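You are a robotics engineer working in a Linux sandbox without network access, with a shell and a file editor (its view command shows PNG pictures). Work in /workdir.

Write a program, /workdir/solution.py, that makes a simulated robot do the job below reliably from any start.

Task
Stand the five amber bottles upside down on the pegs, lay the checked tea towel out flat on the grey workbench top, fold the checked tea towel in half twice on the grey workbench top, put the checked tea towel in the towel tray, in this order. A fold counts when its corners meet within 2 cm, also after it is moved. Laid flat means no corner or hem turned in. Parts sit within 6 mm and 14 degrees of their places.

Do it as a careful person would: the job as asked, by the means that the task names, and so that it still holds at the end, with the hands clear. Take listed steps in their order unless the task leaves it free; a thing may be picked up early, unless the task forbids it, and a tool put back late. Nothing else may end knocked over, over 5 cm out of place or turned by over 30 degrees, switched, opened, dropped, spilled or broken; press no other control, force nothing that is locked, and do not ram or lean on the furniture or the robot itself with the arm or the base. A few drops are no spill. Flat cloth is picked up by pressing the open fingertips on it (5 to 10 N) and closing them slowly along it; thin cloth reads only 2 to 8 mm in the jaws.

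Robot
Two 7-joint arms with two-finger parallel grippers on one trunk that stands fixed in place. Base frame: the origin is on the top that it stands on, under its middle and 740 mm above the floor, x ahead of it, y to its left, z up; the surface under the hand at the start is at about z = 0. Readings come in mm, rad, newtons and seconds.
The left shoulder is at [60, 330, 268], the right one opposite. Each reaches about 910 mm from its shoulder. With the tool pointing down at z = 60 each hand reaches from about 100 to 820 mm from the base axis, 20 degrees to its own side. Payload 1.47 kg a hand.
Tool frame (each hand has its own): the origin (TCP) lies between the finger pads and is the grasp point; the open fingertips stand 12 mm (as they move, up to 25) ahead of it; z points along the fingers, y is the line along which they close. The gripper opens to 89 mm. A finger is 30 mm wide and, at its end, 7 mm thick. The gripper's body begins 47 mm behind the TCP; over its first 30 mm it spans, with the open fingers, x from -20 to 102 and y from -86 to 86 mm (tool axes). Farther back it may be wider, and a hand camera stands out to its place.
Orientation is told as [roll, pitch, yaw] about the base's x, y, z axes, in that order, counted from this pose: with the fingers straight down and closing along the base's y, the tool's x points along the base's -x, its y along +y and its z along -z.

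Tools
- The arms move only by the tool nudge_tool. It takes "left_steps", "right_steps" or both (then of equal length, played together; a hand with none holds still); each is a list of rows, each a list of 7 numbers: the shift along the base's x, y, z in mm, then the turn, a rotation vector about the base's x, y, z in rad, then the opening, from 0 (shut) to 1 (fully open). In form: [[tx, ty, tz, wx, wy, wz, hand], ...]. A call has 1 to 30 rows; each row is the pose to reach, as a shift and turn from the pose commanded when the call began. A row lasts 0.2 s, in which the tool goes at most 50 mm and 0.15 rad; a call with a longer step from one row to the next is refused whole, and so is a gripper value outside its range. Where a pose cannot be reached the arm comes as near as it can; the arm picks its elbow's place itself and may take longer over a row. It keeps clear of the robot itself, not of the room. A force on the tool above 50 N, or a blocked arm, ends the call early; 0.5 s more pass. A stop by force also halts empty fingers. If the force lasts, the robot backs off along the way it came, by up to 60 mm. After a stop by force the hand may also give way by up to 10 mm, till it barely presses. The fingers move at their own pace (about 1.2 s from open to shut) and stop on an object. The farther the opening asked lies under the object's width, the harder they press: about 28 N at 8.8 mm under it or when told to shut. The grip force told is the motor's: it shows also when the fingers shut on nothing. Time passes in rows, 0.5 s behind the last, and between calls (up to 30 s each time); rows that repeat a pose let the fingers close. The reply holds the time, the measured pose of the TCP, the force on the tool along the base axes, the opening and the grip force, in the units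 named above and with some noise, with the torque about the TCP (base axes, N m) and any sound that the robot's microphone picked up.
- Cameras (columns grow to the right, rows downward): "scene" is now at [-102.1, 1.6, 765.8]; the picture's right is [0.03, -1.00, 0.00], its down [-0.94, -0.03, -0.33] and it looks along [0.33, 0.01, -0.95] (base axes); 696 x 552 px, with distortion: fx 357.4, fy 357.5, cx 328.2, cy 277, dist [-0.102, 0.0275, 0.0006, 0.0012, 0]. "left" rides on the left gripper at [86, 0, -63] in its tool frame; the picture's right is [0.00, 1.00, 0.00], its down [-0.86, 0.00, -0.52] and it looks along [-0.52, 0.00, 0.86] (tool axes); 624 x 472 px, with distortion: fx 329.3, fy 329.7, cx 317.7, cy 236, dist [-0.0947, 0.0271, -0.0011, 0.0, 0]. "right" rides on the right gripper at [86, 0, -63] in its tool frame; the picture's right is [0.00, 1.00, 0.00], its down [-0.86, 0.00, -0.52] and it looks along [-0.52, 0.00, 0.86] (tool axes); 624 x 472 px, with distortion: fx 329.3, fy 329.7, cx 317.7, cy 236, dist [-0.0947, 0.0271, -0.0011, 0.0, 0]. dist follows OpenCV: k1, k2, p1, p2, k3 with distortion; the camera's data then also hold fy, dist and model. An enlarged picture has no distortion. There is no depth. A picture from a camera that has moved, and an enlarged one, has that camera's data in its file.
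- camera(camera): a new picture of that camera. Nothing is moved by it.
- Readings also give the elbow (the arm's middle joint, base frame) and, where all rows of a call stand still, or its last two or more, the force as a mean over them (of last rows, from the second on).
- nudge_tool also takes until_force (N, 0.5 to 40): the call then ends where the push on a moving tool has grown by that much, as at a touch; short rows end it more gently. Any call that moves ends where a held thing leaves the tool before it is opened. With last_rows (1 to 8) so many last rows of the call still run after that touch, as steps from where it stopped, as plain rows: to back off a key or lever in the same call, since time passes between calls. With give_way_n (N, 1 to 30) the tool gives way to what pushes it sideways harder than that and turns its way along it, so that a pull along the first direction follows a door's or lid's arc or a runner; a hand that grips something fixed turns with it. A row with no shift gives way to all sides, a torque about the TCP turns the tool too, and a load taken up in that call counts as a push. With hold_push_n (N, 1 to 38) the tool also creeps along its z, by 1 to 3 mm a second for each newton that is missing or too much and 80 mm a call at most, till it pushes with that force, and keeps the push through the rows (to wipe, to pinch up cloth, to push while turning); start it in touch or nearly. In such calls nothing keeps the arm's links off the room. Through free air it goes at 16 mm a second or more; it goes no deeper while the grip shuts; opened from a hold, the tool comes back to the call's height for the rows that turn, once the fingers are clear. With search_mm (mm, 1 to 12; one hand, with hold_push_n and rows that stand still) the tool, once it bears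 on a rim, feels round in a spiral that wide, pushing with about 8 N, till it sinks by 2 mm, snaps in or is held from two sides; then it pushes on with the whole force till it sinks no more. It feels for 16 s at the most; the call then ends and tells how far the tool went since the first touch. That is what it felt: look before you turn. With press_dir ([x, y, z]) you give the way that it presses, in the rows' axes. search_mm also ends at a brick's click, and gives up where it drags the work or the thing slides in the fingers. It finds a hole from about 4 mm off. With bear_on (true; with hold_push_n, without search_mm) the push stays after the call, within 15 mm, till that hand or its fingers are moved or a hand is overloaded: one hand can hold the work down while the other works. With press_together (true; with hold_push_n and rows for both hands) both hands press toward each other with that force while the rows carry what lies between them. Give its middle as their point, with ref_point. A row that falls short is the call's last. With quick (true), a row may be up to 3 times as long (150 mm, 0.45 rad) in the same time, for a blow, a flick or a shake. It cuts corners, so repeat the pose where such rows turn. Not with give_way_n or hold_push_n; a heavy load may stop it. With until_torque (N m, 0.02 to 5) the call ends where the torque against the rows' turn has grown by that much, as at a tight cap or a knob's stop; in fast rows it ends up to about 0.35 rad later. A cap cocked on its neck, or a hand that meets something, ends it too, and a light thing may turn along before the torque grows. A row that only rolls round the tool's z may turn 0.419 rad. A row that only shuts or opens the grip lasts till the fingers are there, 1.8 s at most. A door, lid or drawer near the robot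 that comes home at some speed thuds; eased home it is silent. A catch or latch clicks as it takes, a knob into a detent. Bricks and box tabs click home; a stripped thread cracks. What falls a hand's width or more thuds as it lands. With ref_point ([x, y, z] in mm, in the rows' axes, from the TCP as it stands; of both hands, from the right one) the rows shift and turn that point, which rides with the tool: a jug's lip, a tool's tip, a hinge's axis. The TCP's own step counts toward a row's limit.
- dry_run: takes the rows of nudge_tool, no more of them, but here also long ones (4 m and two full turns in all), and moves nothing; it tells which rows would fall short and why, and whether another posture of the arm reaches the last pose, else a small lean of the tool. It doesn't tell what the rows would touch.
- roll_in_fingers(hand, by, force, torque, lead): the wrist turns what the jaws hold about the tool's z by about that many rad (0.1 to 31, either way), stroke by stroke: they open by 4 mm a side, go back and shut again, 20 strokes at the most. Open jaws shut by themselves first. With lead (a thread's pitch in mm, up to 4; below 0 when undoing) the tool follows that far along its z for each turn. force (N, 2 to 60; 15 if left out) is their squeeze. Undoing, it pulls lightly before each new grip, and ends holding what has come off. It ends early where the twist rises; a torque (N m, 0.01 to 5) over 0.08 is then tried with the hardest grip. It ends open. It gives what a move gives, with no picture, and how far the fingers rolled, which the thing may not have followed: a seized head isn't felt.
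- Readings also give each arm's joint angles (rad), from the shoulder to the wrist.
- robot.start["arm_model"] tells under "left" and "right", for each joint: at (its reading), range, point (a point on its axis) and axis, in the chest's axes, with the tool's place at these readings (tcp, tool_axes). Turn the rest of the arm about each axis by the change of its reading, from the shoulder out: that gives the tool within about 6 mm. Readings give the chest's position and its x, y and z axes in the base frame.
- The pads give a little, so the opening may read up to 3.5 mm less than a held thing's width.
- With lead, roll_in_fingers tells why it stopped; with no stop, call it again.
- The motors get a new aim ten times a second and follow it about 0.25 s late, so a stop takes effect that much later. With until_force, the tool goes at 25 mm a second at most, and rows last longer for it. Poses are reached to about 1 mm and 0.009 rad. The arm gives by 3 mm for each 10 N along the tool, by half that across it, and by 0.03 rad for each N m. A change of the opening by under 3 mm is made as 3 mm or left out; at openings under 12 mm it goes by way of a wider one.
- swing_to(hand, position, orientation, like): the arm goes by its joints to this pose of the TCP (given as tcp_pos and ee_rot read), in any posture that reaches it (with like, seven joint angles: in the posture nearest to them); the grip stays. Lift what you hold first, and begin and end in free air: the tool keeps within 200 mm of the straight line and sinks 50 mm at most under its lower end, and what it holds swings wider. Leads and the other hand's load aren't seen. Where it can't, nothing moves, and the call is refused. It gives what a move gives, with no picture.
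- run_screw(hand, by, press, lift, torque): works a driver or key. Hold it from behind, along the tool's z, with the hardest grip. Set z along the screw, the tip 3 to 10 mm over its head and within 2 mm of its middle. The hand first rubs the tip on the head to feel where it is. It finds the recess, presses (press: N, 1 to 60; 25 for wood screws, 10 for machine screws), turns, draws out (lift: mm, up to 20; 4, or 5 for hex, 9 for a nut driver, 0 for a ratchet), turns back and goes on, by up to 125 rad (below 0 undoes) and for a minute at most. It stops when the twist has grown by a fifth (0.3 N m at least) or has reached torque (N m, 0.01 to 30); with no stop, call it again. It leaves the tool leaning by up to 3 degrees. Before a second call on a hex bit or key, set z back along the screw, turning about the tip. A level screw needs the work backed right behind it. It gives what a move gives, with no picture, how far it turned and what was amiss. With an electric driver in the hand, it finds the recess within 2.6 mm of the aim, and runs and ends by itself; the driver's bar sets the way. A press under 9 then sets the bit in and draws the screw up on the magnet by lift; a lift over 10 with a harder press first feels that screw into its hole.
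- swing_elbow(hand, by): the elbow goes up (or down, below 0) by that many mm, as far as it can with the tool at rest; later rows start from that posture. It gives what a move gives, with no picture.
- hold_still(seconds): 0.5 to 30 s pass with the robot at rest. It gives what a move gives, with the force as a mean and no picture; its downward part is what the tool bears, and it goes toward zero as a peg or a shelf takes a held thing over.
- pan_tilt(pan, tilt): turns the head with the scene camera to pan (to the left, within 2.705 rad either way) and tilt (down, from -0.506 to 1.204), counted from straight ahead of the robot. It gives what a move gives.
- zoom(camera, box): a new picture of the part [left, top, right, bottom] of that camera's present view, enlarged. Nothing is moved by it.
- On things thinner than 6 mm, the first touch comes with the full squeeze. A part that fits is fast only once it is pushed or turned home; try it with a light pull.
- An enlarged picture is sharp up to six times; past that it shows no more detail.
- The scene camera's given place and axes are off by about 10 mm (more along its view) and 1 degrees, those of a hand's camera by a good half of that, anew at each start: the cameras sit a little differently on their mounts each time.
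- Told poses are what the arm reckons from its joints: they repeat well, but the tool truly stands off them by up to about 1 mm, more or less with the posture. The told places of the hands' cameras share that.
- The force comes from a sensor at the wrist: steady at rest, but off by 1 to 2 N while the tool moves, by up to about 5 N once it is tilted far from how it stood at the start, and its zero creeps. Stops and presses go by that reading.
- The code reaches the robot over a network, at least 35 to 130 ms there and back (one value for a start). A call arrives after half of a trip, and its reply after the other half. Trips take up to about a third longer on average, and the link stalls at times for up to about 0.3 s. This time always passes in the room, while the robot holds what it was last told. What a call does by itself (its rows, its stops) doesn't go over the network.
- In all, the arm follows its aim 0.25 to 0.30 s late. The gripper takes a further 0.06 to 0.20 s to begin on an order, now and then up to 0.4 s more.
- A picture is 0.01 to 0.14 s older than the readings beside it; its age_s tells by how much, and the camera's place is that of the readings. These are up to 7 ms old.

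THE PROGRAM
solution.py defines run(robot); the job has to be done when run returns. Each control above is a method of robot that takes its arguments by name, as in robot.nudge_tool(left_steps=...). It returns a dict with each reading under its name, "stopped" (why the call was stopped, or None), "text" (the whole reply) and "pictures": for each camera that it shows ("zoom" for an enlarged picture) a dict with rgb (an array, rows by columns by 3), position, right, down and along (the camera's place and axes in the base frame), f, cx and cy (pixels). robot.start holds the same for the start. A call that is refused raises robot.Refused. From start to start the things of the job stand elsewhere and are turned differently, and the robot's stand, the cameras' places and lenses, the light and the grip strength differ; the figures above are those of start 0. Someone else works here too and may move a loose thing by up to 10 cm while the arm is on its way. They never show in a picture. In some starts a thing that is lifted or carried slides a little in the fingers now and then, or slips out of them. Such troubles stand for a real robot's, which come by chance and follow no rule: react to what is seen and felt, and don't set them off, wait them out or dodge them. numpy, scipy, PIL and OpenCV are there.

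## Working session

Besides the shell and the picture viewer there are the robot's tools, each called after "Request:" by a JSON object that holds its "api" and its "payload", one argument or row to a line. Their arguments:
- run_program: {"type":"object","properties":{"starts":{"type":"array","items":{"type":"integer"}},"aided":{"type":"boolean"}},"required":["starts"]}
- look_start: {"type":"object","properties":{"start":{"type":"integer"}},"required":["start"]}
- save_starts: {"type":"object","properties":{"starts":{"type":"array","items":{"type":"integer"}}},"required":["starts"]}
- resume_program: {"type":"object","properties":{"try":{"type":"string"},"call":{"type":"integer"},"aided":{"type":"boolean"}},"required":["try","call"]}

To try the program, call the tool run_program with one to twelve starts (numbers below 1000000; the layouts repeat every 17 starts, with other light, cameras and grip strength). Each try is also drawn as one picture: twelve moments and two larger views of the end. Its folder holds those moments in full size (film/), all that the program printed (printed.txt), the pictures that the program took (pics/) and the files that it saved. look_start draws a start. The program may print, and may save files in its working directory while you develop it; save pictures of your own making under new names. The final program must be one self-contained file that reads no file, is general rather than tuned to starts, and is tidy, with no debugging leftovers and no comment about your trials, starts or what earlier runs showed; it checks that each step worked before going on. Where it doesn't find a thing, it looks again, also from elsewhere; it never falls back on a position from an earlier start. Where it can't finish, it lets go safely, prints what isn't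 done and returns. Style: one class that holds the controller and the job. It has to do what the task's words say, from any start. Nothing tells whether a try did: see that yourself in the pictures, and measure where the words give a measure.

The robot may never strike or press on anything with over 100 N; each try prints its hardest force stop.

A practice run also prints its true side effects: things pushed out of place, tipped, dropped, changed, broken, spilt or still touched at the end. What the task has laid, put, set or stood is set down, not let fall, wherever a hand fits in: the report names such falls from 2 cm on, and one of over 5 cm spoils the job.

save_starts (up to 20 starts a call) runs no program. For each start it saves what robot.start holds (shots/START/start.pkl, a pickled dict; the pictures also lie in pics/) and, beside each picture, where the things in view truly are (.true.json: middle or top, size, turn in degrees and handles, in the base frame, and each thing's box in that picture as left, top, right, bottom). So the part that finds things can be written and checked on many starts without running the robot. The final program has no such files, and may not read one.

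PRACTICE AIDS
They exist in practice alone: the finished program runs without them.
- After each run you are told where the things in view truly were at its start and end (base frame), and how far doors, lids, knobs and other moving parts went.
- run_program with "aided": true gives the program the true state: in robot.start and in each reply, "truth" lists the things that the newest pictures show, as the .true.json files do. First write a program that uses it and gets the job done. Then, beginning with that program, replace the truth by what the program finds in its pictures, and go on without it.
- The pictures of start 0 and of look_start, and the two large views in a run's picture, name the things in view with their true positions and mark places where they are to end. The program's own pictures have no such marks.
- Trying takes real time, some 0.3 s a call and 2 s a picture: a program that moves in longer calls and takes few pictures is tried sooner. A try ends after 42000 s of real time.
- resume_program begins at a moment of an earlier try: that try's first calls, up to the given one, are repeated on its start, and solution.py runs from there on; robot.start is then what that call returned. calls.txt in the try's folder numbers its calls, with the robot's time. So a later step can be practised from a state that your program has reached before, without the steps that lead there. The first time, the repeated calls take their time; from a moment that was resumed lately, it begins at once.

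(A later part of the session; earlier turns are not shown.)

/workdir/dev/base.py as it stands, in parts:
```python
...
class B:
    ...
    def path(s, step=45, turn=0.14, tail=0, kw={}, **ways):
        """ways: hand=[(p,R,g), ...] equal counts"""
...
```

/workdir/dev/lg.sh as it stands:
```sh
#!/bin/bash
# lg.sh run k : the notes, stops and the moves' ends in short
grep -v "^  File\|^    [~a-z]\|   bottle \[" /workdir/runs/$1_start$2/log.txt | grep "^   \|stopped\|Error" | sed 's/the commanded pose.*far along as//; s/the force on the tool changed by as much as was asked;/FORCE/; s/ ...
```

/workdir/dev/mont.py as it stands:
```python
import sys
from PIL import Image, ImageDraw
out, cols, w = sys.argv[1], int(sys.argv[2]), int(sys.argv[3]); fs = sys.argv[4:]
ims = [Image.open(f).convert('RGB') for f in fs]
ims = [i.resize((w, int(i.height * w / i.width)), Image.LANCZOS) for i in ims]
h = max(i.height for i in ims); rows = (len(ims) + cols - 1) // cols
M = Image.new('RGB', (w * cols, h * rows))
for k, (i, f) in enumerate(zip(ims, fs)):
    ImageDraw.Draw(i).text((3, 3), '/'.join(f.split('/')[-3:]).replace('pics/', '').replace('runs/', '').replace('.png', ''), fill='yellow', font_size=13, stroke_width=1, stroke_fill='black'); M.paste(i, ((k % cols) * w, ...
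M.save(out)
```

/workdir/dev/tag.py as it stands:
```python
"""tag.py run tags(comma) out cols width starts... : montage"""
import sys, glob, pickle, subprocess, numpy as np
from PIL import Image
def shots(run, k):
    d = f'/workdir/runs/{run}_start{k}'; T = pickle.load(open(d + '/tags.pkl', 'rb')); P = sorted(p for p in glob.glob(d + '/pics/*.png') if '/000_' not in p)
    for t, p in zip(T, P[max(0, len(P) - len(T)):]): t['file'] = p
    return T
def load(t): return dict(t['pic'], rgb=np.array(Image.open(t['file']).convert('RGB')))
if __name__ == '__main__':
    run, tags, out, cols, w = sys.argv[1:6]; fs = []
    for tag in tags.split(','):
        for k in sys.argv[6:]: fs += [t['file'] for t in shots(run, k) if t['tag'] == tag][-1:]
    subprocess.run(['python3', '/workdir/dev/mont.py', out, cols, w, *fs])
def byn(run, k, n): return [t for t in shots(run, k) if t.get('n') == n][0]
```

View /tmp/a.png

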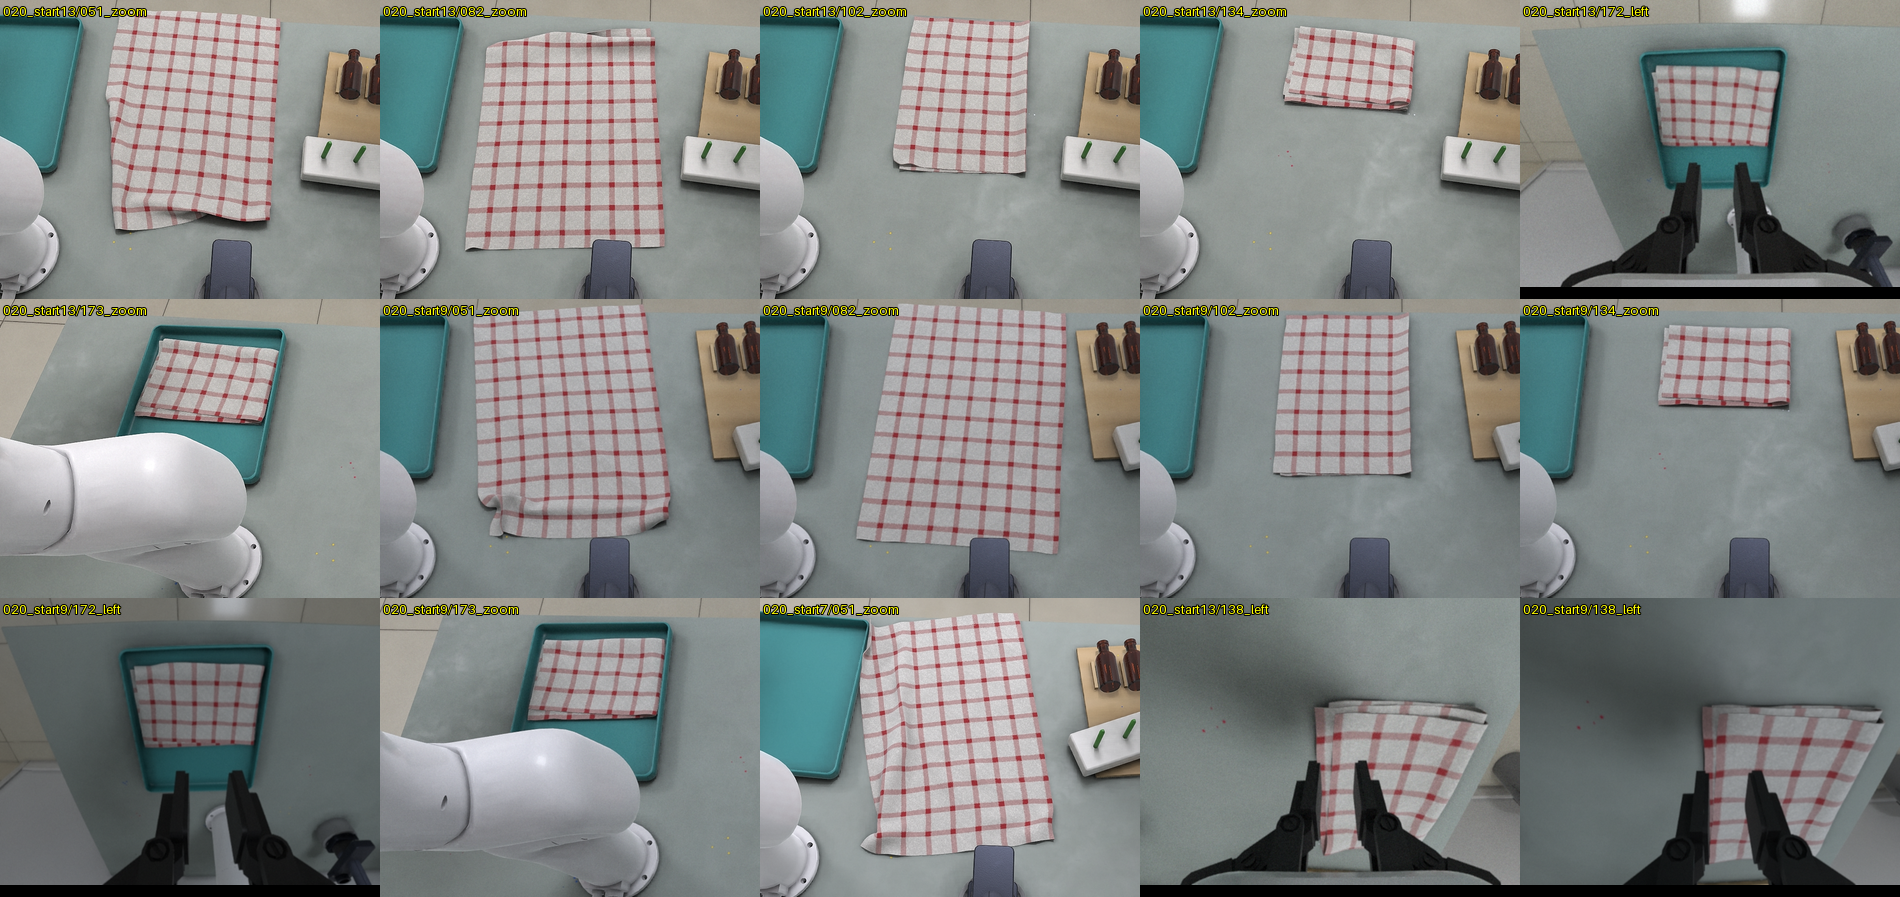

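```bash
cd /workdir
cat src/d_bottles.py; cat src/x1.py
```

```text
    # ------------------------------------------------------------ finding the rack and the bottles

    def free_pegs(self):
        return [peg for peg in range(5) if peg not in self.filled]

    def standing(self):
        tips, frame = rack_frame(self.rack)
        return [(tips[peg] + (BOTTLE_LENGTH - PEG_LENGTH) * frame[:, 2], -frame[:, 2]) for peg in self.filled]

    def peg_errors(self, view, rack, pegs, outline=True):
        """How far (mm) the pegs' outlines or middle lines lie off the green in a view, as a function of the rack's
        pose and the camera's error; only the points count that the given pose puts in the picture."""
        distance = signed_distance(peg_mask(view["rgb"]))
        depths = 0.0 if outline else np.repeat([0.5, 2, 3, 3, 3, 3], len(pegs))

        def points(rack):
            tips, frame = rack_frame(rack)
            if outline:
                return np.vstack([peg_outline(view["place"], tips[peg], frame[:, 2]) for peg in pegs])
            return np.vstack([tips[pegs] - s * frame[:, 2] for s in (1, 4, 20, 36, 52, PEG_LENGTH)])
        seen = in_picture(view, project(view, points(rack)), 6)
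        scale = (points(rack) - view["place"]) @ view["axes"][:, 2] / view["focus"][0]
        return lambda rack, error=np.zeros(6): (sample(distance, project(corrected(view, error), points(rack))) * scale + depths)[seen]

    def fit_rack(self, views, start):
        rack = start
        for outline, widths in ((False, (8, 3)), (True, (1.5, 0.6))):
            errors = [self.peg_errors(view, rack, self.free_pegs(), outline) for view in views]
            rack = robust_fit(lambda r: np.concatenate([e(r) for e in errors] + [(r - start) / [30, 30, 10, 0.05, 0.1, 0.1]]),
                              rack, RACK_STEPS, widths)
        return rack

    def shift_rack(self, view, peg):
        """The rack's pose as a close view of this peg and the free ones beside it shows it, or None."""
        rack, pegs = self.rack, [other for other in self.free_pegs() if abs(other - peg) <= 1]
        for outline, widths in ((False, (3,)), (True, (1.0, 0.4))):
            errors = self.peg_errors(view, rack, pegs, outline)
            rack = np.r_[robust_fit(lambda tip: np.r_[errors(np.r_[tip, rack[3:]]), (tip - self.rack[:3]) / 4],
                                    rack[:3], [0.5] * 3, widths), rack[3:]]
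        self.log("close", rack - self.rack, self.peg_match(view, rack, [peg]))  # DEV
        return rack if self.peg_match(view, rack, [peg]) > 0.55 and norm(rack - self.rack) < 7 else None

    def peg_match(self, view, rack, pegs):
        """The share of these pegs' outline that the view confirms."""
        errors = self.peg_errors(view, rack, pegs)(rack)
        return np.sum(np.abs(errors) < 1.6) / max(6, len(errors))

    def search_rack(self, views, centre):
        """The rack pose near a place that best explains the free pegs and the bottles on the others."""
        yaws = np.arange(0, PI, 0.06) if self.rack is None else self.rack[3] + np.arange(-0.7, 0.71, 0.05)
        height = 90.0 if self.rack is None else self.rack[2]
        grid = np.stack(np.meshgrid(*[c + np.arange(-96, 97, 6.0) for c in centre[:2]], yaws), -1).reshape(-1, 3)
        cost = np.zeros(len(grid))
        for view in views:
            distances = [signed_distance(mask(view["rgb"])) for mask in (peg_mask, dark_mask)]
            for peg in range(5):
                xy = grid[:, :2] + (peg - 2) * PEG_PITCH * toward(grid[:, 2]).T
                for below in (8, 45):
                    pixels = project(view, np.c_[xy, np.full(len(grid), height - below)])
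                    distance = np.clip(sample(distances[peg in self.filled], pixels), 0, 25)
                    cost += np.where(in_picture(view, pixels), distance, 12)
        x, y, yaw = grid[cost.argmin()]
        return np.array([x, y, height, yaw, 0.0, 0.0])

    def seen_pegs(self, view):
        """Rough places of the peg-like green spots in a view."""
        places = []
        for pixels in blobs(peg_mask(view["rgb"]), 8):
            place = on_plane(view, pixels.mean(0), 65)
            if 25 < len(pixels) * (norm(place - view["place"]) / view["focus"][0]) ** 2 < 700 and 120 < place[0] < 650:
                places.append(place)
        return np.array(places).reshape(-1, 3)

    def survey_rack(self, hand, centre, calibrate=False):
        """Looks at the rack from three sides; tells whether it was found."""
        azimuth = heading(centre[:2] - BASE[hand])
        place = np.r_[centre[:2] + 15 * toward(azimuth), 255]
        self.swing(hand, self.over(hand, place, azimuth + PI - 1.2))
        views = [self.look_from(hand, place, azimuth + PI + twist) for twist in (-1.2, 0, 1.2)]
        if calibrate:
            views = self.calibrate(hand, views)
        rack = self.fit_rack(views, self.search_rack(views, centre))
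        pegs = self.free_pegs()
        match = sorted(self.peg_match(view, rack, pegs) for view in views)
        self.log("rack", rack, match)  # DEV
        if match[1] < 0.55:
            return False
        if calibrate:
            fingers, errors = self.finger_errors(views), [self.peg_errors(view, rack, pegs) for view in views]
            both = robust_fit(lambda x: np.concatenate([fingers(x[:6])] + [1.3 * e(x[6:], x[:6]) for e in errors]),
                              np.r_[np.zeros(6), rack], CAMERA_STEPS + RACK_STEPS, (0.8,))
            self.camera_error[hand] += both[:6]
            views, rack = [corrected(view, both[:6]) for view in views], both[6:]
            self.log("cal", self.camera_error[hand], rack)  # DEV
        self.rack = rack
        return True

    def find_rack(self, hand, calibrate=False):
        """Looks for the pegs from the head, then from over the arm's half of the bench."""
        spots = self.seen_pegs(self.look("scene"))
        for y in (0, 0, 130, -130):
            if len(spots) < min(3, len(self.free_pegs())):
                spots = self.seen_pegs(self.look_from(hand, [400, BASE[hand][1] + y, 330], PI))
            if len(spots) and self.survey_rack(hand, np.median(spots, 0), calibrate):
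                return
            spots = []
        raise RuntimeError("the pegs were not found")

    def fit_bottle(self, view, pixels):
        """The foot and axis of a lying bottle that fills these pixels, or None."""
        points = on_plane(view, pixels, 27)
        spread = points - points.mean(0)
        axis = np.linalg.svd(spread, full_matrices=False)[2][0]
        axis *= np.sign(np.sum((spread @ axis) ** 3))
        if not (75 < np.ptp(spread @ axis) < 135 and np.ptp(spread @ np.cross(UP, axis)) < 62):
            return None
        mask = np.zeros(view["rgb"].shape[:2], bool)
        mask[tuple(pixels.astype(int).T[::-1])] = True
        distance = signed_distance(mask)
        level = BOTTLE_RADIUS + BOARD_HEIGHT * (wood_mask(view["rgb"])[(distance > 3) & (distance < 14)].mean() > 0.25)

        def errors(x):
            outline = bottle_outline(view["place"], np.r_[x[:2], level], np.r_[toward(x[2]), 0])
            return np.r_[sample(distance, project(view, outline)) - x[3], x[3]]
        x = robust_fit(errors, np.r_[(points.mean(0) - 39 * axis)[:2], heading(axis), 0], [1, 1, 0.01, 0.3])
        self.log("bottle", x, level, np.percentile(np.abs(errors(x)), 70))  # DEV
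        if np.percentile(np.abs(errors(x)), 70) > 2.0 or abs(x[3]) > 3:
            return None
        return np.r_[x[:2], level], np.r_[toward(x[2]), 0]

    def seen_bottles(self, view):
        mask = morph(bottle_mask(view["rgb"]), cv2.MORPH_OPEN, 2)
        fits = [self.fit_bottle(view, pixels) for pixels in blobs(mask, 700) if in_picture(view, pixels, 2).all()
                and all(norm(np.cross(foot + 35 * axis - view["place"], rays(view, pixels.mean(0)))) > 28 for foot, axis in self.standing())]
        return [fit for fit in fits if fit]

    def note_bottles(self, seen):
        self.bottles = [old for old in self.bottles
                        if all(norm(old[0] + 46 * old[1] - foot - 46 * axis) > 30 for foot, axis in seen)] + seen

    def find_bottles(self, hand):
        """Looks over the places where the head sees amber, then round the rack, till all lying bottles are known."""
        scene = self.look("scene")
        amber = np.argwhere(morph(bottle_mask(scene["rgb"]), cv2.MORPH_OPEN, 3))[:, ::-1]
        spots = on_plane(scene, amber, 27) if len(amber) else np.zeros((0, 3))
        near = norm(spots - self.rack[:3]) < 340
        for foot, _ in self.standing():
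            near &= norm(np.cross(foot - 30 * UP - scene["place"], unit(spots - scene["place"]))) > 50
        centre = np.median(spots[near], 0)[:2] if near.sum() > 40 else self.rack[:2] + [160, 0]
        self.bottles = []
        for shift in ((0, 0), (60, -90), (60, 90), (-90, 120), (-90, -120), (130, 0)):
            self.note_bottles(self.seen_bottles(self.look_from(hand, [*(centre + shift), 250], PI)))
            if len(self.bottles) >= len(self.free_pegs()):
                return
        if not self.bottles:
            raise RuntimeError("no lying bottle was found")

    # ------------------------------------------------------------ standing the bottles on the pegs

    def plan_bottle(self, hand, bottle, peg, others):
        """The room, grasp tilt and way of approach that leave most room for this bottle and peg."""
        tips, frame = rack_frame(self.rack)
        choices = []
        for tilt in np.radians([14, 18, 22, 26, 31, 36]):
            place, axes = grasp_pose(*bottle, tilt)
            room = min(clearance(place, axes, 42, self.rack, others) + 5, 16,
                       *[self.reach_margin(hand, place + up * UP, axes) + 12 for up in (0, 75)])
            held = (axes.T @ (bottle[0] - place), axes.T @ bottle[1])
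            inward = heading(BASE[hand] - tips[peg, :2])
            for swerve in np.radians(np.arange(-90, 91, 12)):
                pose = peg_pose(held, tips[peg], frame[:, 2], inward + swerve)
                least = min(room, clearance(*pose, 46, self.rack, others))
                choices.append((least - 3 * abs(swerve) - 6 * abs(tilt - 0.5), least, tilt, inward + swerve, pose))
        for _, least, tilt, approach, pose in sorted(choices, key=lambda choice: -choice[0])[:40]:
            if self.reach_margin(hand, *pose) > -10:
                return least, tilt, approach
        return -99.0, 0.4, PI

    def plan_order(self, hand):
        """Pairs of bottle and peg, each taken from the end of its row that leaves most room."""
        tips, frame = rack_frame(self.rack)
        row = sorted(self.bottles, key=lambda bottle: bottle[0][1])
        orders = []
        for bottles in (row, row[::-1]):
            for pegs in (self.free_pegs(), self.free_pegs()[::-1]):
                stood, rooms = self.standing(), []
                for i, (bottle, peg) in enumerate(zip(bottles, pegs)):
                    rooms.append(self.plan_bottle(hand, bottle, peg, bottles[i + 1:] + stood)[0])
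                    stood.append((tips[peg] + (BOTTLE_LENGTH - PEG_LENGTH) * frame[:, 2], -frame[:, 2]))
                orders.append((min(rooms) + 0.3 * np.mean(rooms), list(zip(bottles, pegs))))
                self.log("order", pegs, np.round(rooms))  # DEV
        return max(orders, key=lambda order: order[0])[1]

    def pick_bottle(self, hand, bottle, peg):
        """Returns how the bottle lies in the hand and the way to its peg, or None where it wasn't picked up."""
        def nearest(bottles):
            return min(bottles, key=lambda other: norm(other[0] - bottle[0]))

        def others():
            return [other for other in self.bottles if other is not bottle] + self.standing()

        bottle = nearest(self.bottles)
        place, axes = grasp_pose(*bottle, self.plan_bottle(hand, bottle, peg, others())[1])
        self.swing(hand, self.over(hand, [*place[:2], 240], heading(bottle[1]) + PI))
        self.go(rest=1, **{hand: [(place + 75 * UP, axes, 50)]})
        seen = self.seen_bottles(self.look(hand))
        if not seen or norm(nearest(seen)[0] - bottle[0]) > 25:
            return None
        self.note_bottles(seen)
        bottle = nearest(seen)
        room, tilt, approach = self.plan_bottle(hand, bottle, peg, others())
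        self.log("plan", peg, room, np.degrees([tilt, approach]))  # DEV
        if room < -4:
            return None
        place, axes = grasp_pose(*bottle, tilt)
        beside = min([segment_distance(place, foot, foot + 55 * axis) for foot, axis in others()], default=99)
        width = float(np.clip(beside - 11, 42, 52))
        self.go(**{hand: [(place + 45 * UP, axes, width)]})
        if not self.attempt(5, options=dict(until_force=6), **{hand: [(place, axes, None)]}):
            if norm(self.place(hand) - place) > 4:
                return None
            self.go(**{hand: [self.raised(hand, 1.5)]})
        self.grip(hand, 0)
        if not 30 < self.gap(hand) < 40:
            self.grip(hand, width)
            return None
        place, axes = self.pose(hand)
        foot = axes.T @ (bottle[0] - place) * [1, 0, 1]
        self.bottles = [other for other in self.bottles if other is not bottle]
        return (foot, unit(axes.T @ bottle[1] * [1, 0, 1])), approach

    def fit_held(self, view, held):
        """How the bottle lies in the hand: as before, unless the view shows that it has slid."""
        distance = signed_distance(bottle_mask(view["rgb"]))

        def lie(x):
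            """Moved along and across its axis in the jaws, and turned about their middle."""
            axis = turn([0, x[2], 0]) @ held[1]
            return held[0] + 18 * (held[1] - axis) + x[0] * held[1] + x[1] * np.cross([0, 1, 0], held[1]), axis

        def errors(x):
            foot, axis = lie(x)
            foot, axis = foot + [0, x[3], 0], turn([0, 0, x[4]]) @ axis
            points = bottle_outline(view["place"], view["tcp"] + view["mount"] @ foot, view["mount"] @ axis, True)
            return sample(distance, project(view, points)) - x[5]

        guesses = [(a, b, c, 0, 0, 0) for a in range(-9, 19, 3) for b in (-4, 0, 4) for c in np.arange(-0.4, 0.41, 0.05)]
        guess = min(guesses, key=lambda x: np.minimum(np.abs(errors(x)), 12).mean() + 0.05 * norm(np.array(x[:3]) * [1, 1, 60]))
        x = robust_fit(lambda x: np.r_[errors(x), x / [2, 0.7, 0.02, 1, 0.02, 1]], guess, [1, 1, 0.01, 1, 0.01, 0.3], (3, 1))
        match = np.mean(np.abs(errors(x)) < 2.5)
        moved = (lie(x)[0] + BOTTLE_LENGTH * lie(x)[1]) - (held[0] + BOTTLE_LENGTH * held[1])
        self.log("held", x, match, moved, held[0], held[1])  # DEV
        if match < 0.6:
            return held
        foot, axis = lie(x) if norm(moved) > 3 else (held[0] + x[0] * held[1], held[1])
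        return foot * [1, 0, 1] + [0, x[3], 0], unit(axis * [1, 0, 1] + [0, x[4] * axis[0], 0])

    def over_peg(self, held, peg, approach, height):
        """The pose that holds the bottle's mouth so high over the peg's tip."""
        tips, frame = rack_frame(self.rack)
        place, axes = peg_pose(held, tips[peg], frame[:, 2], approach)
        return place + (PEG_LENGTH + height) * frame[:, 2], axes, None

    def thread_bottle(self, hand, held, peg, approach):
        """Lowers the held bottle over the peg; tells whether it stands on the rack."""
        self.go(rest=1, **{hand: [self.over_peg(held, peg, approach, 75)]})
        grasped, held = held, self.fit_held(self.look(hand), held)
        if not self.attempt(5, 1, dict(until_force=6), **{hand: [self.over_peg(held, peg, approach, 10)]}):
            return False
        view = self.look(hand)
        rack = self.shift_rack(view, peg)
        if rack is None:
            return False
        self.rack = rack
        held = self.fit_held(view, grasped)
        self.go(**{hand: [self.over_peg(held, peg, approach, 5)]})
        self.look(hand)  # DEV
        for depth, step in ((16, 2.5), (PEG_LENGTH - 7, 5), (PEG_LENGTH - 0.5, 1.5)):
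            if not self.attempt(step, options=dict(until_force=4), **{hand: [self.over_peg(held, peg, approach, -depth)]}):
                break
        return norm(self.place(hand) - self.over_peg(held, peg, approach, -PEG_LENGTH)[0]) < 14

    def stands(self, view, peg):
        """Whether the view shows dark glass in the peg's place, up to a bottle's height."""
        tips, frame = rack_frame(self.rack)
        pixels = project(view, tips[peg] + np.outer(np.arange(-30, 26, 5), frame[:, 2]))
        light = sample(np.maximum.reduce(channels(view["rgb"])), pixels)
        return sample(peg_mask(view["rgb"]).astype(float), pixels).mean() < 0.2 and np.median(light) < 125

    def stand_bottle(self, hand, bottle, peg):
        """One bottle from the board onto its peg; tells whether that worked."""
        picked = self.pick_bottle(hand, bottle, peg)
        self.attempt(30, **{hand: [self.raised(hand, max(0, 110 - self.place(hand)[2])),
                                   self.over(hand, [*self.place(hand)[:2], 250], yaw_and_lean(self.pose(hand)[1])[0])]})
        if not picked:
            return False
        held, approach = picked
        for _ in range(4):
            if self.gap(hand) < 28:
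                return False
            if self.thread_bottle(hand, held, peg, approach):
                break
            self.go(20, **{hand: [(self.place(hand) + 90 * rack_frame(self.rack)[1][:, 2], None, None)]})
            self.find_rack(hand)
        else:
            raise RuntimeError("a bottle does not go onto its peg")
        self.grip(hand, 46)
        tips, frame = rack_frame(self.rack)
        self.go(20, **{hand: [(self.place(hand) + 60 * frame[:, 2], None, None)]})
        self.go(**{hand: [self.raised(hand, 60, OPEN)]})
        view = self.look_from(hand, [*(tips[peg, :2] + [45, 0]), 255], PI)
        self.log("stands", self.stands(view, peg))  # DEV
        if not self.stands(view, peg):
            return False
        self.filled.append(peg)
        if self.free_pegs():
            rack = self.fit_rack([view], self.rack)
            self.log("settled", rack - self.rack)  # DEV
            if self.peg_match(view, self.rack, self.free_pegs()) < 0.6 and not self.survey_rack(hand, rack):
                self.find_rack(hand)
        return True

    def stand_bottles(self):
        spots = self.seen_pegs(self.view("scene", self.robot.start["pictures"]["scene"]))
        hand = "left" if len(spots) and np.median(spots[:, 1]) > 0 else "right"
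        self.swing(OTHER[hand], self.over(OTHER[hand], [440, BASE[OTHER[hand]][1], 320], PI))
        self.swing(hand, self.over(hand, [480, BASE[hand][1] + 60 * SIDE[hand], 300], PI))
        for round_number in range(6):
            self.find_rack(hand, calibrate=round_number == 0)
            self.find_bottles(hand)
            if all(self.stand_bottle(hand, bottle, peg) for bottle, peg in self.plan_order(hand)) and not self.free_pegs():
                return
            self.grip(hand, OPEN)
        raise RuntimeError("%d bottles are not on their pegs" % len(self.free_pegs()))
def experiment(job):
    job.stand_bottles()
    job.look('scene')
```

```bash
cd /workdir && grep -n "pick_bottle\|plan \|   bottle\|   grip\|stand_bottle " runs/015_start4/log.txt | sed 's/ q\[.*//; s/the commanded pose.*far along as//; s/the force on the tool changed by as much as was asked;/FORCE/' | cut -c1-170 | head -70
```

```text
16:   bottle [360.33, -162.85, -0.15, -0.0] 26.5 0.28
17:   bottle [353.01, -211.01, -0.15, 0.08] 26.5 0.22
18:   bottle [328.53, -366.95, -0.17, -0.25] 26.5 0.46
19:   bottle [344.53, -261.98, -0.16, 0.2] 26.5 0.31
20:   bottle [336.82, -313.28, -0.16, 0.11] 26.5 0.28
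25:#14 pick_bottle swing t=25.7 r14  r[344.8, -370.1, 240.4][0.01, -0.06, 2.974] F[0.5, 0.1, -0.4] w88.8
26:#15 pick_bottle nudge t=27.1 r5  r[345.7, -369.4, 118.7][0.003, 0.243, 2.976] F[0.1, 0.1, 0.1] w50.0
27:#16 pick_bottle camer t=27.1 r1  
28:   bottle [344.23, -263.04, -0.15, -0.1] 26.5 0.46
29:   bottle [327.87, -367.92, -0.16, -0.0] 26.5 0.48
30:   bottle [336.07, -314.08, -0.15, -0.05] 26.5 0.76
31:   plan 4 5.56 [14.0, -129.13]
32:#17 pick_bottle nudge t=28.7 r5  r[343.5, -370.3, 89.8][-0.003, 0.244, 2.986] F[0.6, -0.2, 0.4] w46.0
33:#18 pick_bottle nudge t=31.3 r9  r[344.9, -371.1, 44.4][-0.005, 0.246, 2.984] F[-0.2, -1.5, 2.2] w45.6
34:#19 pick_bottle nudge t=32.7 r9  r[344.6, -370.1, 43.6][0.002, 0.244, 2.988] F[0.1, 0.8, 0.1] w35.9
35:#20 stand_bottle nudge t=35.1 r13  r[345.0, -370.5, 250.5][0.007, -0.061, 2.988] F[0.3, -0.4, -0.5] w35.9
48:#30 stand_bottle nudge t=52.0 r7  r[231.7, -69.6, 113.6][0.042, -1.321, -2.29] F[-0.1, 2.0, 0.3] w45.6
49:#31 stand_bottle nudge t=53.2 r4  r[231.8, -69.3, 174.0][0.04, -1.319, -2.29] F[0.5, 1.8, -0.1] w45.6
50:#32 stand_bottle nudge t=54.8 r4  r[231.7, -69.2, 233.8][0.042, -1.325, -2.292] F[0.2, 2.2, 0.0] w88.8
51:#33 stand_bottle nudge t=58.8 r10  r[266.2, -82.6, 255.3][0.004, -0.003, 3.14] F[0.5, 0.7, 0.2] w88.8
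52:#34 stand_bottle camer t=58.8 r2  
55:#35 pick_bottle swing t=60.9 r6  r[351.5, -317.3, 240.0][0.002, -0.042, 2.993] F[0.5, 0.2, 0.5] w88.8
56:#36 pick_bottle nudge t=62.3 r4  r[351.3, -315.8, 119.5][0.0, 0.316, 2.986] F[0.4, -0.1, 0.0] w50.0
57:#37 pick_bottle camer t=62.3 r1  
58:   bottle [360.5, -163.21, -0.15, 0.07] 26.5 0.27
59:   bottle [353.03, -211.28, -0.15, 0.01] 26.5 0.23
60:   bottle [337.1, -313.5, -0.16, -0.03] 26.5 0.37
61:   bottle [344.82, -262.7, -0.15, -0.1] 26.5 0.45
62:   plan 3 8.11 [18.0, -161.01]
63:#38 pick_bottle nudge t=64.2 r5  r[352.4, -315.7, 89.9][0.0, 0.316, 2.986] F[0.1, 0.2, 0.3] w44.1
64:#39 pick_bottle nudge t=66.8 r9 stopped in row 10 (right hand): FORCE   r[352.9, -315.6, 53.0][-0.002, 0.318, 2.986] F[0.3, -0.4, 0.0] w44.1
65:#40 stand_bottle nudge t=68.8 r6  r[352.5, -316.1, 249.6][0.011, -0.033, 2.984] F[0.2, 0.3, 0.1] w44.1
79:   bottle [360.86, -162.22, -0.15, 0.07] 26.5 0.39
80:   bottle [353.18, -210.85, -0.15, 0.08] 26.5 0.32
81:   bottle [345.22, -263.86, -0.17, -0.1] 26.5 0.26
82:   bottle [337.02, -312.98, -0.16, 0.09] 26.5 0.23
87:#53 pick_bottle swing t=86.8 r8  r[372.4, -163.7, 240.1][0.005, -0.003, 2.986] F[0.3, -0.1, 0.5] w88.8
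88:#54 pick_bottle nudge t=88.6 r5  r[372.8, -164.7, 120.4][-0.007, 0.543, 2.988] F[0.0, -0.1, 0.2] w50.0
89:#55 pick_bottle camer t=88.6 r1  
90:   bottle [336.54, -313.35, -0.16, -0.34] 26.5 0.51
91:   bottle [344.43, -264.7, -0.17, 0.06] 26.5 0.8
92:   bottle [360.48, -161.9, -0.16, 0.09] 26.5 0.39
93:   bottle [353.39, -210.31, -0.16, -0.04] 26.5 0.39
94:   plan 3 12.44 [31.0, -209.11]
95:#56 pick_bottle nudge t=90.4 r4  r[372.8, -163.7, 90.2][0.004, 0.544, 2.984] F[-0.2, -0.2, 0.4] w42.0
96:#57 pick_bottle nudge t=92.8 r7  r[372.6, -163.7, 45.4][0.004, 0.544, 2.984] F[-0.6, 0.0, 0.0] w42.0
97:#58 pick_bottle nudge t=94.2 r7  r[372.4, -163.3, 46.4][-0.004, 0.538, 2.981] F[-0.9, -0.1, 1.9] w35.9
98:#59 stand_bottle nudge t=96.5 r10  r[371.6, -164.3, 249.1][0.002, 0.002, 2.986] F[0.2, -0.1, -0.5] w35.9
111:#69 stand_bottle nudge t=112.2 r6  r[248.1, -143.1, 119.1][0.003, -1.025, 2.633] F[0.5, 1.2, 0.2] w46.0
112:#70 stand_bottle nudge t=113.4 r3  r[247.7, -143.2, 179.4][0.005, -1.023, 2.632] F[0.2, 0.7, 0.4] w46.0
113:#71 stand_bottle nudge t=114.9 r4  r[247.8, -143.4, 239.4][0.005, -1.026, 2.632] F[0.3, 1.0, 0.1] w88.8
114:#72 stand_bottle nudge t=117.9 r7  r[276.8, -132.0, 254.4][0.0, -0.037, -3.14] F[0.4, 0.1, 0.0] w88.8
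115:#73 stand_bottle camer t=117.9 r2  
118:#74 pick_bottle swing t=119.3 r3  r[366.1, -213.2, 240.2][-0.002, -0.002, 2.979] F[-0.1, 0.2, 0.2] w88.8
119:#75 pick_bottle nudge t=121.1 r4  r[364.4, -211.1, 120.4][0.002, 0.539, 2.982] F[0.0, 0.2, 0.2] w50.0
120:#76 pick_bottle camer t=121.1 r1  
121:   bottle [336.48, -312.64, -0.16, -0.24] 26.5 0.59
122:   bottle [352.68, -211.78, -0.15, -0.19] 26.5 0.32
123:   bottle [345.07, -263.97, -0.17, 0.05] 26.5 0.99
124:   plan 2 15.26 [31.0, -207.22]
125:#77 pick_bottle nudge t=123.6 r6  r[365.4, -213.7, 90.3][0.0, 0.543, 2.992] F[0.2, 0.2, 0.6] w44.7
126:#78 pick_bottle nudge t=126.0 r7  r[364.2, -214.0, 45.6][-0.002, 0.543, 3.0] F[-0.4, 0.0, 0.4] w44.7
127:#79 pick_bottle nudge t=127.2 r5  r[364.0, -214.1, 45.5][-0.002, 0.543, 2.998] F[-0.6, -0.3, 0.8] w35.7
128:#80 stand_bottle nudge t=128.8 r6 stopped in row 5 (right hand): the held thing left the tool; the commanded pose is now the measured one r[364.9, -213.6, 138.2][0.00
142:   bottle [348.56, -210.59, -0.15, 0.17] 26.5 0.3
143:   bottle [344.54, -264.12, -0.16, 0.16] 26.5 0.38
144:   bottle [336.55, -312.76, -0.16, 0.06] 26.5 0.3
149:#93 pick_bottle swing t=146.2 r7  r[360.6, -212.6, 239.9][0.0, 0.002, 2.986] F[-0.3, 0.2, 0.3] w88.8
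150:#94 pick_bottle nudge t=147.8 r4  r[360.1, -212.6, 121.0][0.002, 0.537, 2.995] F[-0.4, -0.2, 0.4] w50.0
151:#95 pick_bottle camer t=147.8 r2  
```

```bash
cd /workdir && for k in 3 13; do echo == $k; dev/lg.sh 015 $k 175 | grep -v "   order" | head -48; done
```

```text
== 3
   rack [263.32, -240.19, 92.89, 2.86, -0.0, -0.0] [1.0, 1.0, 1.0]
   cal [1.61, 1.62, 1.26, 0.0, -0.0, 0.0] [263.55, -240.72, 93.94, 2.87, -0.01, -0.01]
   plan 4 11.93 [31.0, -137.35]
   held [0.7, -3.21, 0.0, 0.67, -0.01, 0.18] 1.0 [-0.91, 0.0, 2.9] [-21.01, 0.0, 10.3] [0.86, 0.0, 0.51]
   close [-0.09, -0.98, 0.26, 0.0, 0.0, 0.0] 1.0
   held [-0.49, -0.14, 0.0, 0.61, -0.0, 0.47] 1.0 [-0.36, 0.0, -0.35] [-21.01, 0.0, 10.3] [0.86, 0.0, 0.51]
   stands True
   settled [-1.13, 1.72, 2.89, 0.0, -0.01, -0.01]
   plan 3 12.96 [31.0, -152.27]
   held [-0.65, -2.61, 0.0, 0.58, 0.0, 0.22] 1.0 [-1.9, 0.0, 1.9] [-20.43, 0.0, 10.21] [0.86, -0.0, 0.52]
   close [-0.2, 2.84, -0.8, 0.0, 0.0, 0.0] 1.0
   held [-0.67, -1.74, -0.0, 0.28, 0.0, 0.72] 1.0 [-1.49, 0.0, 1.17] [-20.43, 0.0, 10.21] [0.86, -0.0, 0.52]
#48 thread_bottle nudge t=81.7 r7 stopped in row 6 (right hand): FORCE  t r[230.9, -214.8, 168.3][0.005, -1.033, -2.665] F[-0.3, 0.0, 1.0] w34.8
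   rack [257.45, -240.34, 93.68, 2.87, 0.07, -0.01] [0.73, 0.79, 0.88]
   held [-0.49, -2.05, -0.0, 0.21, 0.0, 0.55] 1.0 [-1.57, 0.0, 1.65] [-20.43, 0.0, 10.21] [0.86, -0.0, 0.52]
   close [-0.19, -0.43, 0.54, 0.0, 0.0, 0.0] 1.0
   held [-0.65, 0.02, -0.0, 0.08, 0.01, 0.92] 1.0 [-0.56, 0.0, -0.33] [-20.43, 0.0, 10.21] [0.86, -0.0, 0.52]
   stands True
   settled [1.37, 0.45, 2.13, 0.0, -0.01, 0.0]
   plan 2 12.69 [26.0, -161.66]
   held [-0.8, -1.08, -0.0, 0.3, 0.0, 1.49] 1.0 [-1.26, 0.0, 0.76] [-20.57, -0.0, 11.8] [0.9, 0.0, 0.44]
   close [-0.2, -0.09, 0.09, 0.0, 0.0, 0.0] 1.0
   held [-0.87, -0.5, -0.01, 0.4, -0.0, 0.93] 0.84 [-1.31, 0.0, 0.71] [-20.57, -0.0, 11.8] [0.9, 0.0, 0.44]
#85 thread_bottle nudge t=139.6 r10 stopped in row 7 (right hand): FORCE  t r[271.7, -233.1, 167.3][0.07, -1.054, -2.88] F[0.3, 0.0, -0.3] w34.8
   rack [258.51, -240.0, 94.57, 2.86, 0.06, -0.01] [0.32, 0.33, 0.67]
   rack [258.13, -240.25, 94.0, 2.86, 0.07, -0.01] [0.33, 0.38, 0.73]
   rack [258.79, -240.32, 93.58, 2.87, 0.05, -0.01] [0.0, 0.56, 0.97]
   held [0.53, -2.73, -0.0, 0.51, -0.0, 1.98] 1.0 [-0.74, 0.0, 2.73] [-20.57, -0.0, 11.8] [0.9, 0.0, 0.44]
   close [2.53, 0.96, 2.41, 0.0, 0.0, 0.0] 1.0
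   held [-0.0, -0.19, -0.01, 0.31, 0.0, 2.69] 0.84 [-0.32, 0.0, 0.64] [-20.57, -0.0, 11.8] [0.9, 0.0, 0.44]
#119 thread_bottle nudge t=188.5 r7 stopped in row 5 (right hand): FORCE  t r[276.5, -231.7, 174.2][0.047, -1.072, -2.864] F[-0.2, 0.1, -0.2] w34.8
   rack [258.58, -239.95, 94.69, 2.86, 0.06, -0.01] [0.33, 0.35, 0.67]
   rack [258.12, -240.03, 94.59, 2.86, 0.07, -0.01] [0.33, 0.53, 0.77]
   rack [258.65, -240.26, 93.51, 2.86, 0.05, -0.01] [0.11, 0.56, 1.0]
   held [-1.1, -0.31, -0.0, 0.71, -0.0, 3.82] 1.0 [-1.18, 0.0, -0.09] [-20.57, -0.0, 11.8] [0.9, 0.0, 0.44]
   close [-4.18, -1.32, 0.45, 0.0, 0.0, 0.0] 1.0
   held [-0.66, -0.23, -0.04, 0.07, 0.01, 3.91] 0.84 [-2.1, 0.0, 2.66] [-20.57, -0.0, 11.8] [0.9, 0.0, 0.44]
#154 thread_bottle nudge t=239.9 r10 stopped in row 6 (right hand): FORCE  t r[269.8, -235.2, 139.9][0.026, -1.035, -2.839] F[-0.8, -0.5, 1.4] w34.8
   rack [257.95, -239.78, 93.51, 2.86, 0.07, -0.02] [0.33, 0.45, 0.77]
   rack [257.95, -240.38, 94.03, 2.87, 0.07, -0.01] [0.33, 0.52, 0.76]
   rack [258.73, -240.41, 93.75, 2.86, 0.05, -0.0] [0.17, 0.58, 1.0]
   held [-2.19, -0.35, -0.01, 0.64, 0.0, 5.29] 1.0 [-2.43, 0.0, -0.03] [-20.57, -0.0, 11.8] [0.9, 0.0, 0.44]
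   close [-1.9, -0.37, 0.86, 0.0, 0.0, 0.0] 1.0
   held [0.12, -0.22, -0.21, 0.27, 0.01, 2.81] 0.92 [-8.1, 0.0, 13.3] [-20.57, -0.0, 11.8] [0.9, 0.0, 0.44]
#190 thread_bottle nudge t=291.6 r7 stopped in row 4 (right hand): FORCE  t r[270.2, -233.8, 178.8][0.017, -0.873, -2.834] F[0.3, -0.1, 0.9] w34.8
   rack [258.29, -240.02, 94.61, 2.86, 0.06, -0.01] [0.33, 0.64, 0.67]
       ~~~^^^^^^^^^^^^^^^^^^^^^^^^^^^^^^^^^^^^^^^^^^^^^^^^^^^^^^^^^^^^^^^^^^^^^^^^^^^^^^^
           ~~~~~~~~~~~~~~~~~^^^^^^^^^^^^^^^^^^^
== 13
   rack [226.73, -242.69, 96.76, 1.48, -0.01, 0.0] [0.67, 0.95, 1.0]
   cal [0.72, -2.35, -6.11, 0.01, 0.01, 0.02] [225.99, -243.93, 94.59, 1.48, 0.01, -0.0]
   plan 0 12.47 [31.0, 167.62]
   held [0.83, -0.17, 0.0, 0.37, 0.01, 0.13] 1.0 [0.73, 0.0, 0.38] [-20.2, 0.0, 10.15] [0.86, 0.0, 0.51]
   close [0.23, -1.37, -0.17, 0.0, 0.0, 0.0] 1.0
   held [1.0, -0.21, 0.0, 0.5, 0.01, 0.26] 1.0 [0.88, 0.0, 0.48] [-20.2, 0.0, 10.15] [0.86, 0.0, 0.51]
   stands True
   settled [2.06, 0.97, 0.82, 0.0, -0.01, -0.01]
   plan 1 12.65 [26.0, -150.47]
   held [0.24, -0.03, -0.0, 0.6, 0.01, 0.55] 1.0 [0.2, 0.0, 0.15] [-19.8, 0.0, 10.9] [0.9, -0.0, 0.44]
   close [1.65, -0.31, 0.34, 0.0, 0.0, 0.0] 1.0
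   held [0.63, 0.0, -0.0, 0.37, 0.0, 0.24] 0.96 [0.56, 0.0, 0.28] [-19.8, 0.0, 10.9] [0.9, -0.0, 0.44]
   stands True
   settled [-0.05, 1.49, 0.36, 0.0, -0.0, -0.0]
   plan 2 12.48 [18.0, -147.31]
   held [-0.2, -0.02, -0.0, -0.17, 0.01, 0.3] 1.0 [-0.27, 0.0, 0.18] [-20.27, -0.0, 12.74] [0.95, -0.0, 0.3]
   close [-0.36, -0.11, 0.09, 0.0, 0.0, 0.0] 1.0
   held [-0.11, 0.08, -0.0, 0.46, 0.0, 0.54] 1.0 [-0.13, 0.0, 0.04] [-20.27, -0.0, 12.74] [0.95, -0.0, 0.3]
   stands True
   settled [0.04, 2.03, 1.07, 0.0, -0.0, -0.0]
   plan 3 12.06 [18.0, -147.71]
   held [0.32, -0.09, -0.0, -0.1, 0.01, 0.69] 1.0 [0.21, 0.0, 0.38] [-20.4, -0.0, 13.5] [0.95, -0.0, 0.31]
   close [-0.65, 0.05, 0.27, 0.0, 0.0, 0.0] 1.0
   held [0.22, -0.06, -0.0, 0.22, 0.01, 0.32] 0.92 [0.18, 0.0, 0.16] [-20.4, -0.0, 13.5] [0.95, -0.0, 0.31]
   stands True
   settled [1.43, 1.23, 1.75, 0.0, -0.01, 0.01]
   rack [215.3, -242.91, 94.67, 1.38, 0.01, -0.0] [1.0, 1.0, 1.0]
   plan 4 12.91 [18.0, -138.85]
   held [-0.48, -7.09, -0.01, -0.09, 0.02, -1.74] 1.0 [-2.92, 0.0, 7.42] [-21.2, -0.0, 12.77] [0.95, -0.0, 0.31]
   close [0.98, -0.24, 0.89, 0.0, 0.0, 0.0] 1.0
   held [-0.65, -0.05, -0.0, 0.2, 0.01, 0.2] 1.0 [-0.66, 0.0, -0.08] [-21.2, -0.0, 12.77] [0.95, -0.0, 0.31]
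   stands True
```

```bash
cd /workdir && python3 - <<'E'
import sys,json; sys.path.insert(0,'dev')
from tag import *
T=shots('015',3)
t=[t for t in T if t['tag']=='thread_bottle'][4]
print(t.keys()); print([x for x in t['truth'] if 'bottle' in x['name']][:2]); print([x for x in t['truth'] if 'rack' in x['name']])
for k in range(17):
    th=json.load(open(f'shots/{k}/pics/000_scene.true.json'))['things']
    print(k,[x.get('size') for x in th if 'bottle' in x['name']][:2],[x.get('size') for x in th if 'rack' in x['name'] or 'tray' in x['name'] or 'board' in x['name']])
E
```

```text
dict_keys(['tag', 'n', 'cam', 'truth', 'err', 'pic', 'rep', 'file'])
[{'name': 'amber bottle', 'centre': [453.0, -377.0, 27.0], 'size': [36.0, 36.0, 92.0], 'yaw': 87.0, 'tilt': 90, 'foot_top_z': [8.0, 46.0]}, {'name': 'amber bottle', 'centre': [456.0, -322.0, 27.0], 'size': [36.0, 36.0, 92.0], 'yaw': 87.0, 'tilt': 90, 'foot_top_z': [8.0, 46.0]}]
[{'name': 'draining rack', 'centre': [261.0, -240.0, 52.0], 'size': [270.0, 70.0, 85.0], 'yaw': 164.0, 'tilt': 4, 'foot_top_z': [0.0, 104.0]}]
0 [[36.0, 36.0, 92.0], [36.0, 36.0, 92.0]] [[270.0, 70.0, 85.0], [242.0, 302.0], [290.0, 254.0, 16.0], [250.0, 310.0, 25.0]]
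1 [[36.0, 36.0, 92.0], [36.0, 36.0, 92.0]] [[270.0, 70.0, 85.0], [242.0, 302.0]]
2 [[36.0, 36.0, 92.0], [36.0, 36.0, 92.0]] [[270.0, 70.0, 85.0], [242.0, 302.0], [290.0, 254.0, 16.0], [250.0, 310.0, 25.0]]
3 [[36.0, 36.0, 92.0], [36.0, 36.0, 92.0]] [[270.0, 70.0, 85.0], [242.0, 302.0], [290.0, 254.0, 16.0], [250.0, 310.0, 25.0]]
4 [[36.0, 36.0, 92.0], [36.0, 36.0, 92.0]] [[270.0, 70.0, 85.0], [242.0, 302.0], [250.0, 310.0, 25.0], [290.0, 254.0, 16.0]]
5 [[36.0, 36.0, 92.0], [36.0, 36.0, 92.0]] [[270.0, 70.0, 85.0], [242.0, 302.0], [290.0, 254.0, 16.0], [250.0, 310.0, 25.0]]
6 [[36.0, 36.0, 92.0], [36.0, 36.0, 92.0]] [[270.0, 70.0, 85.0], [242.0, 302.0], [290.0, 254.0, 16.0], [250.0, 310.0, 25.0]]
7 [[36.0, 36.0, 92.0], [36.0, 36.0, 92.0]] [[270.0, 70.0, 85.0], [242.0, 302.0], [290.0, 254.0, 16.0], [250.0, 310.0, 25.0]]
8 [[36.0, 36.0, 92.0], [36.0, 36.0, 92.0]] [[270.0, 70.0, 85.0], [242.0, 302.0], [290.0, 254.0, 16.0]]
9 [[36.0, 36.0, 92.0], [36.0, 36.0, 92.0]] [[270.0, 70.0, 85.0], [242.0, 302.0], [290.0, 254.0, 16.0]]
10 [[36.0, 36.0, 92.0], [36.0, 36.0, 92.0]] [[270.0, 70.0, 85.0], [242.0, 302.0], [290.0, 254.0, 16.0], [250.0, 310.0, 25.0]]
11 [[36.0, 36.0, 92.0], [36.0, 36.0, 92.0]] [[270.0, 70.0, 85.0], [242.0, 302.0], [290.0, 254.0, 16.0], [250.0, 310.0, 25.0]]
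12 [[36.0, 36.0, 92.0], [36.0, 36.0, 92.0]] [[270.0, 70.0, 85.0], [242.0, 302.0], [290.0, 254.0, 16.0], [250.0, 310.0, 25.0]]
13 [[36.0, 36.0, 92.0], [36.0, 36.0, 92.0]] [[270.0, 70.0, 85.0], [242.0, 302.0], [290.0, 254.0, 16.0], [250.0, 310.0, 25.0]]
14 [[36.0, 36.0, 92.0], [36.0, 36.0, 92.0]] [[270.0, 70.0, 85.0], [242.0, 302.0], [290.0, 254.0, 16.0], [250.0, 310.0, 25.0]]
15 [[36.0, 36.0, 92.0], [36.0, 36.0, 92.0]] [[270.0, 70.0, 85.0], [242.0, 302.0], [290.0, 254.0, 16.0], [250.0, 310.0, 25.0]]
16 [[36.0, 36.0, 92.0], [36.0, 36.0, 92.0]] [[270.0, 70.0, 85.0], [242.0, 302.0], [290.0, 254.0, 16.0], [250.0, 310.0, 25.0]]
```

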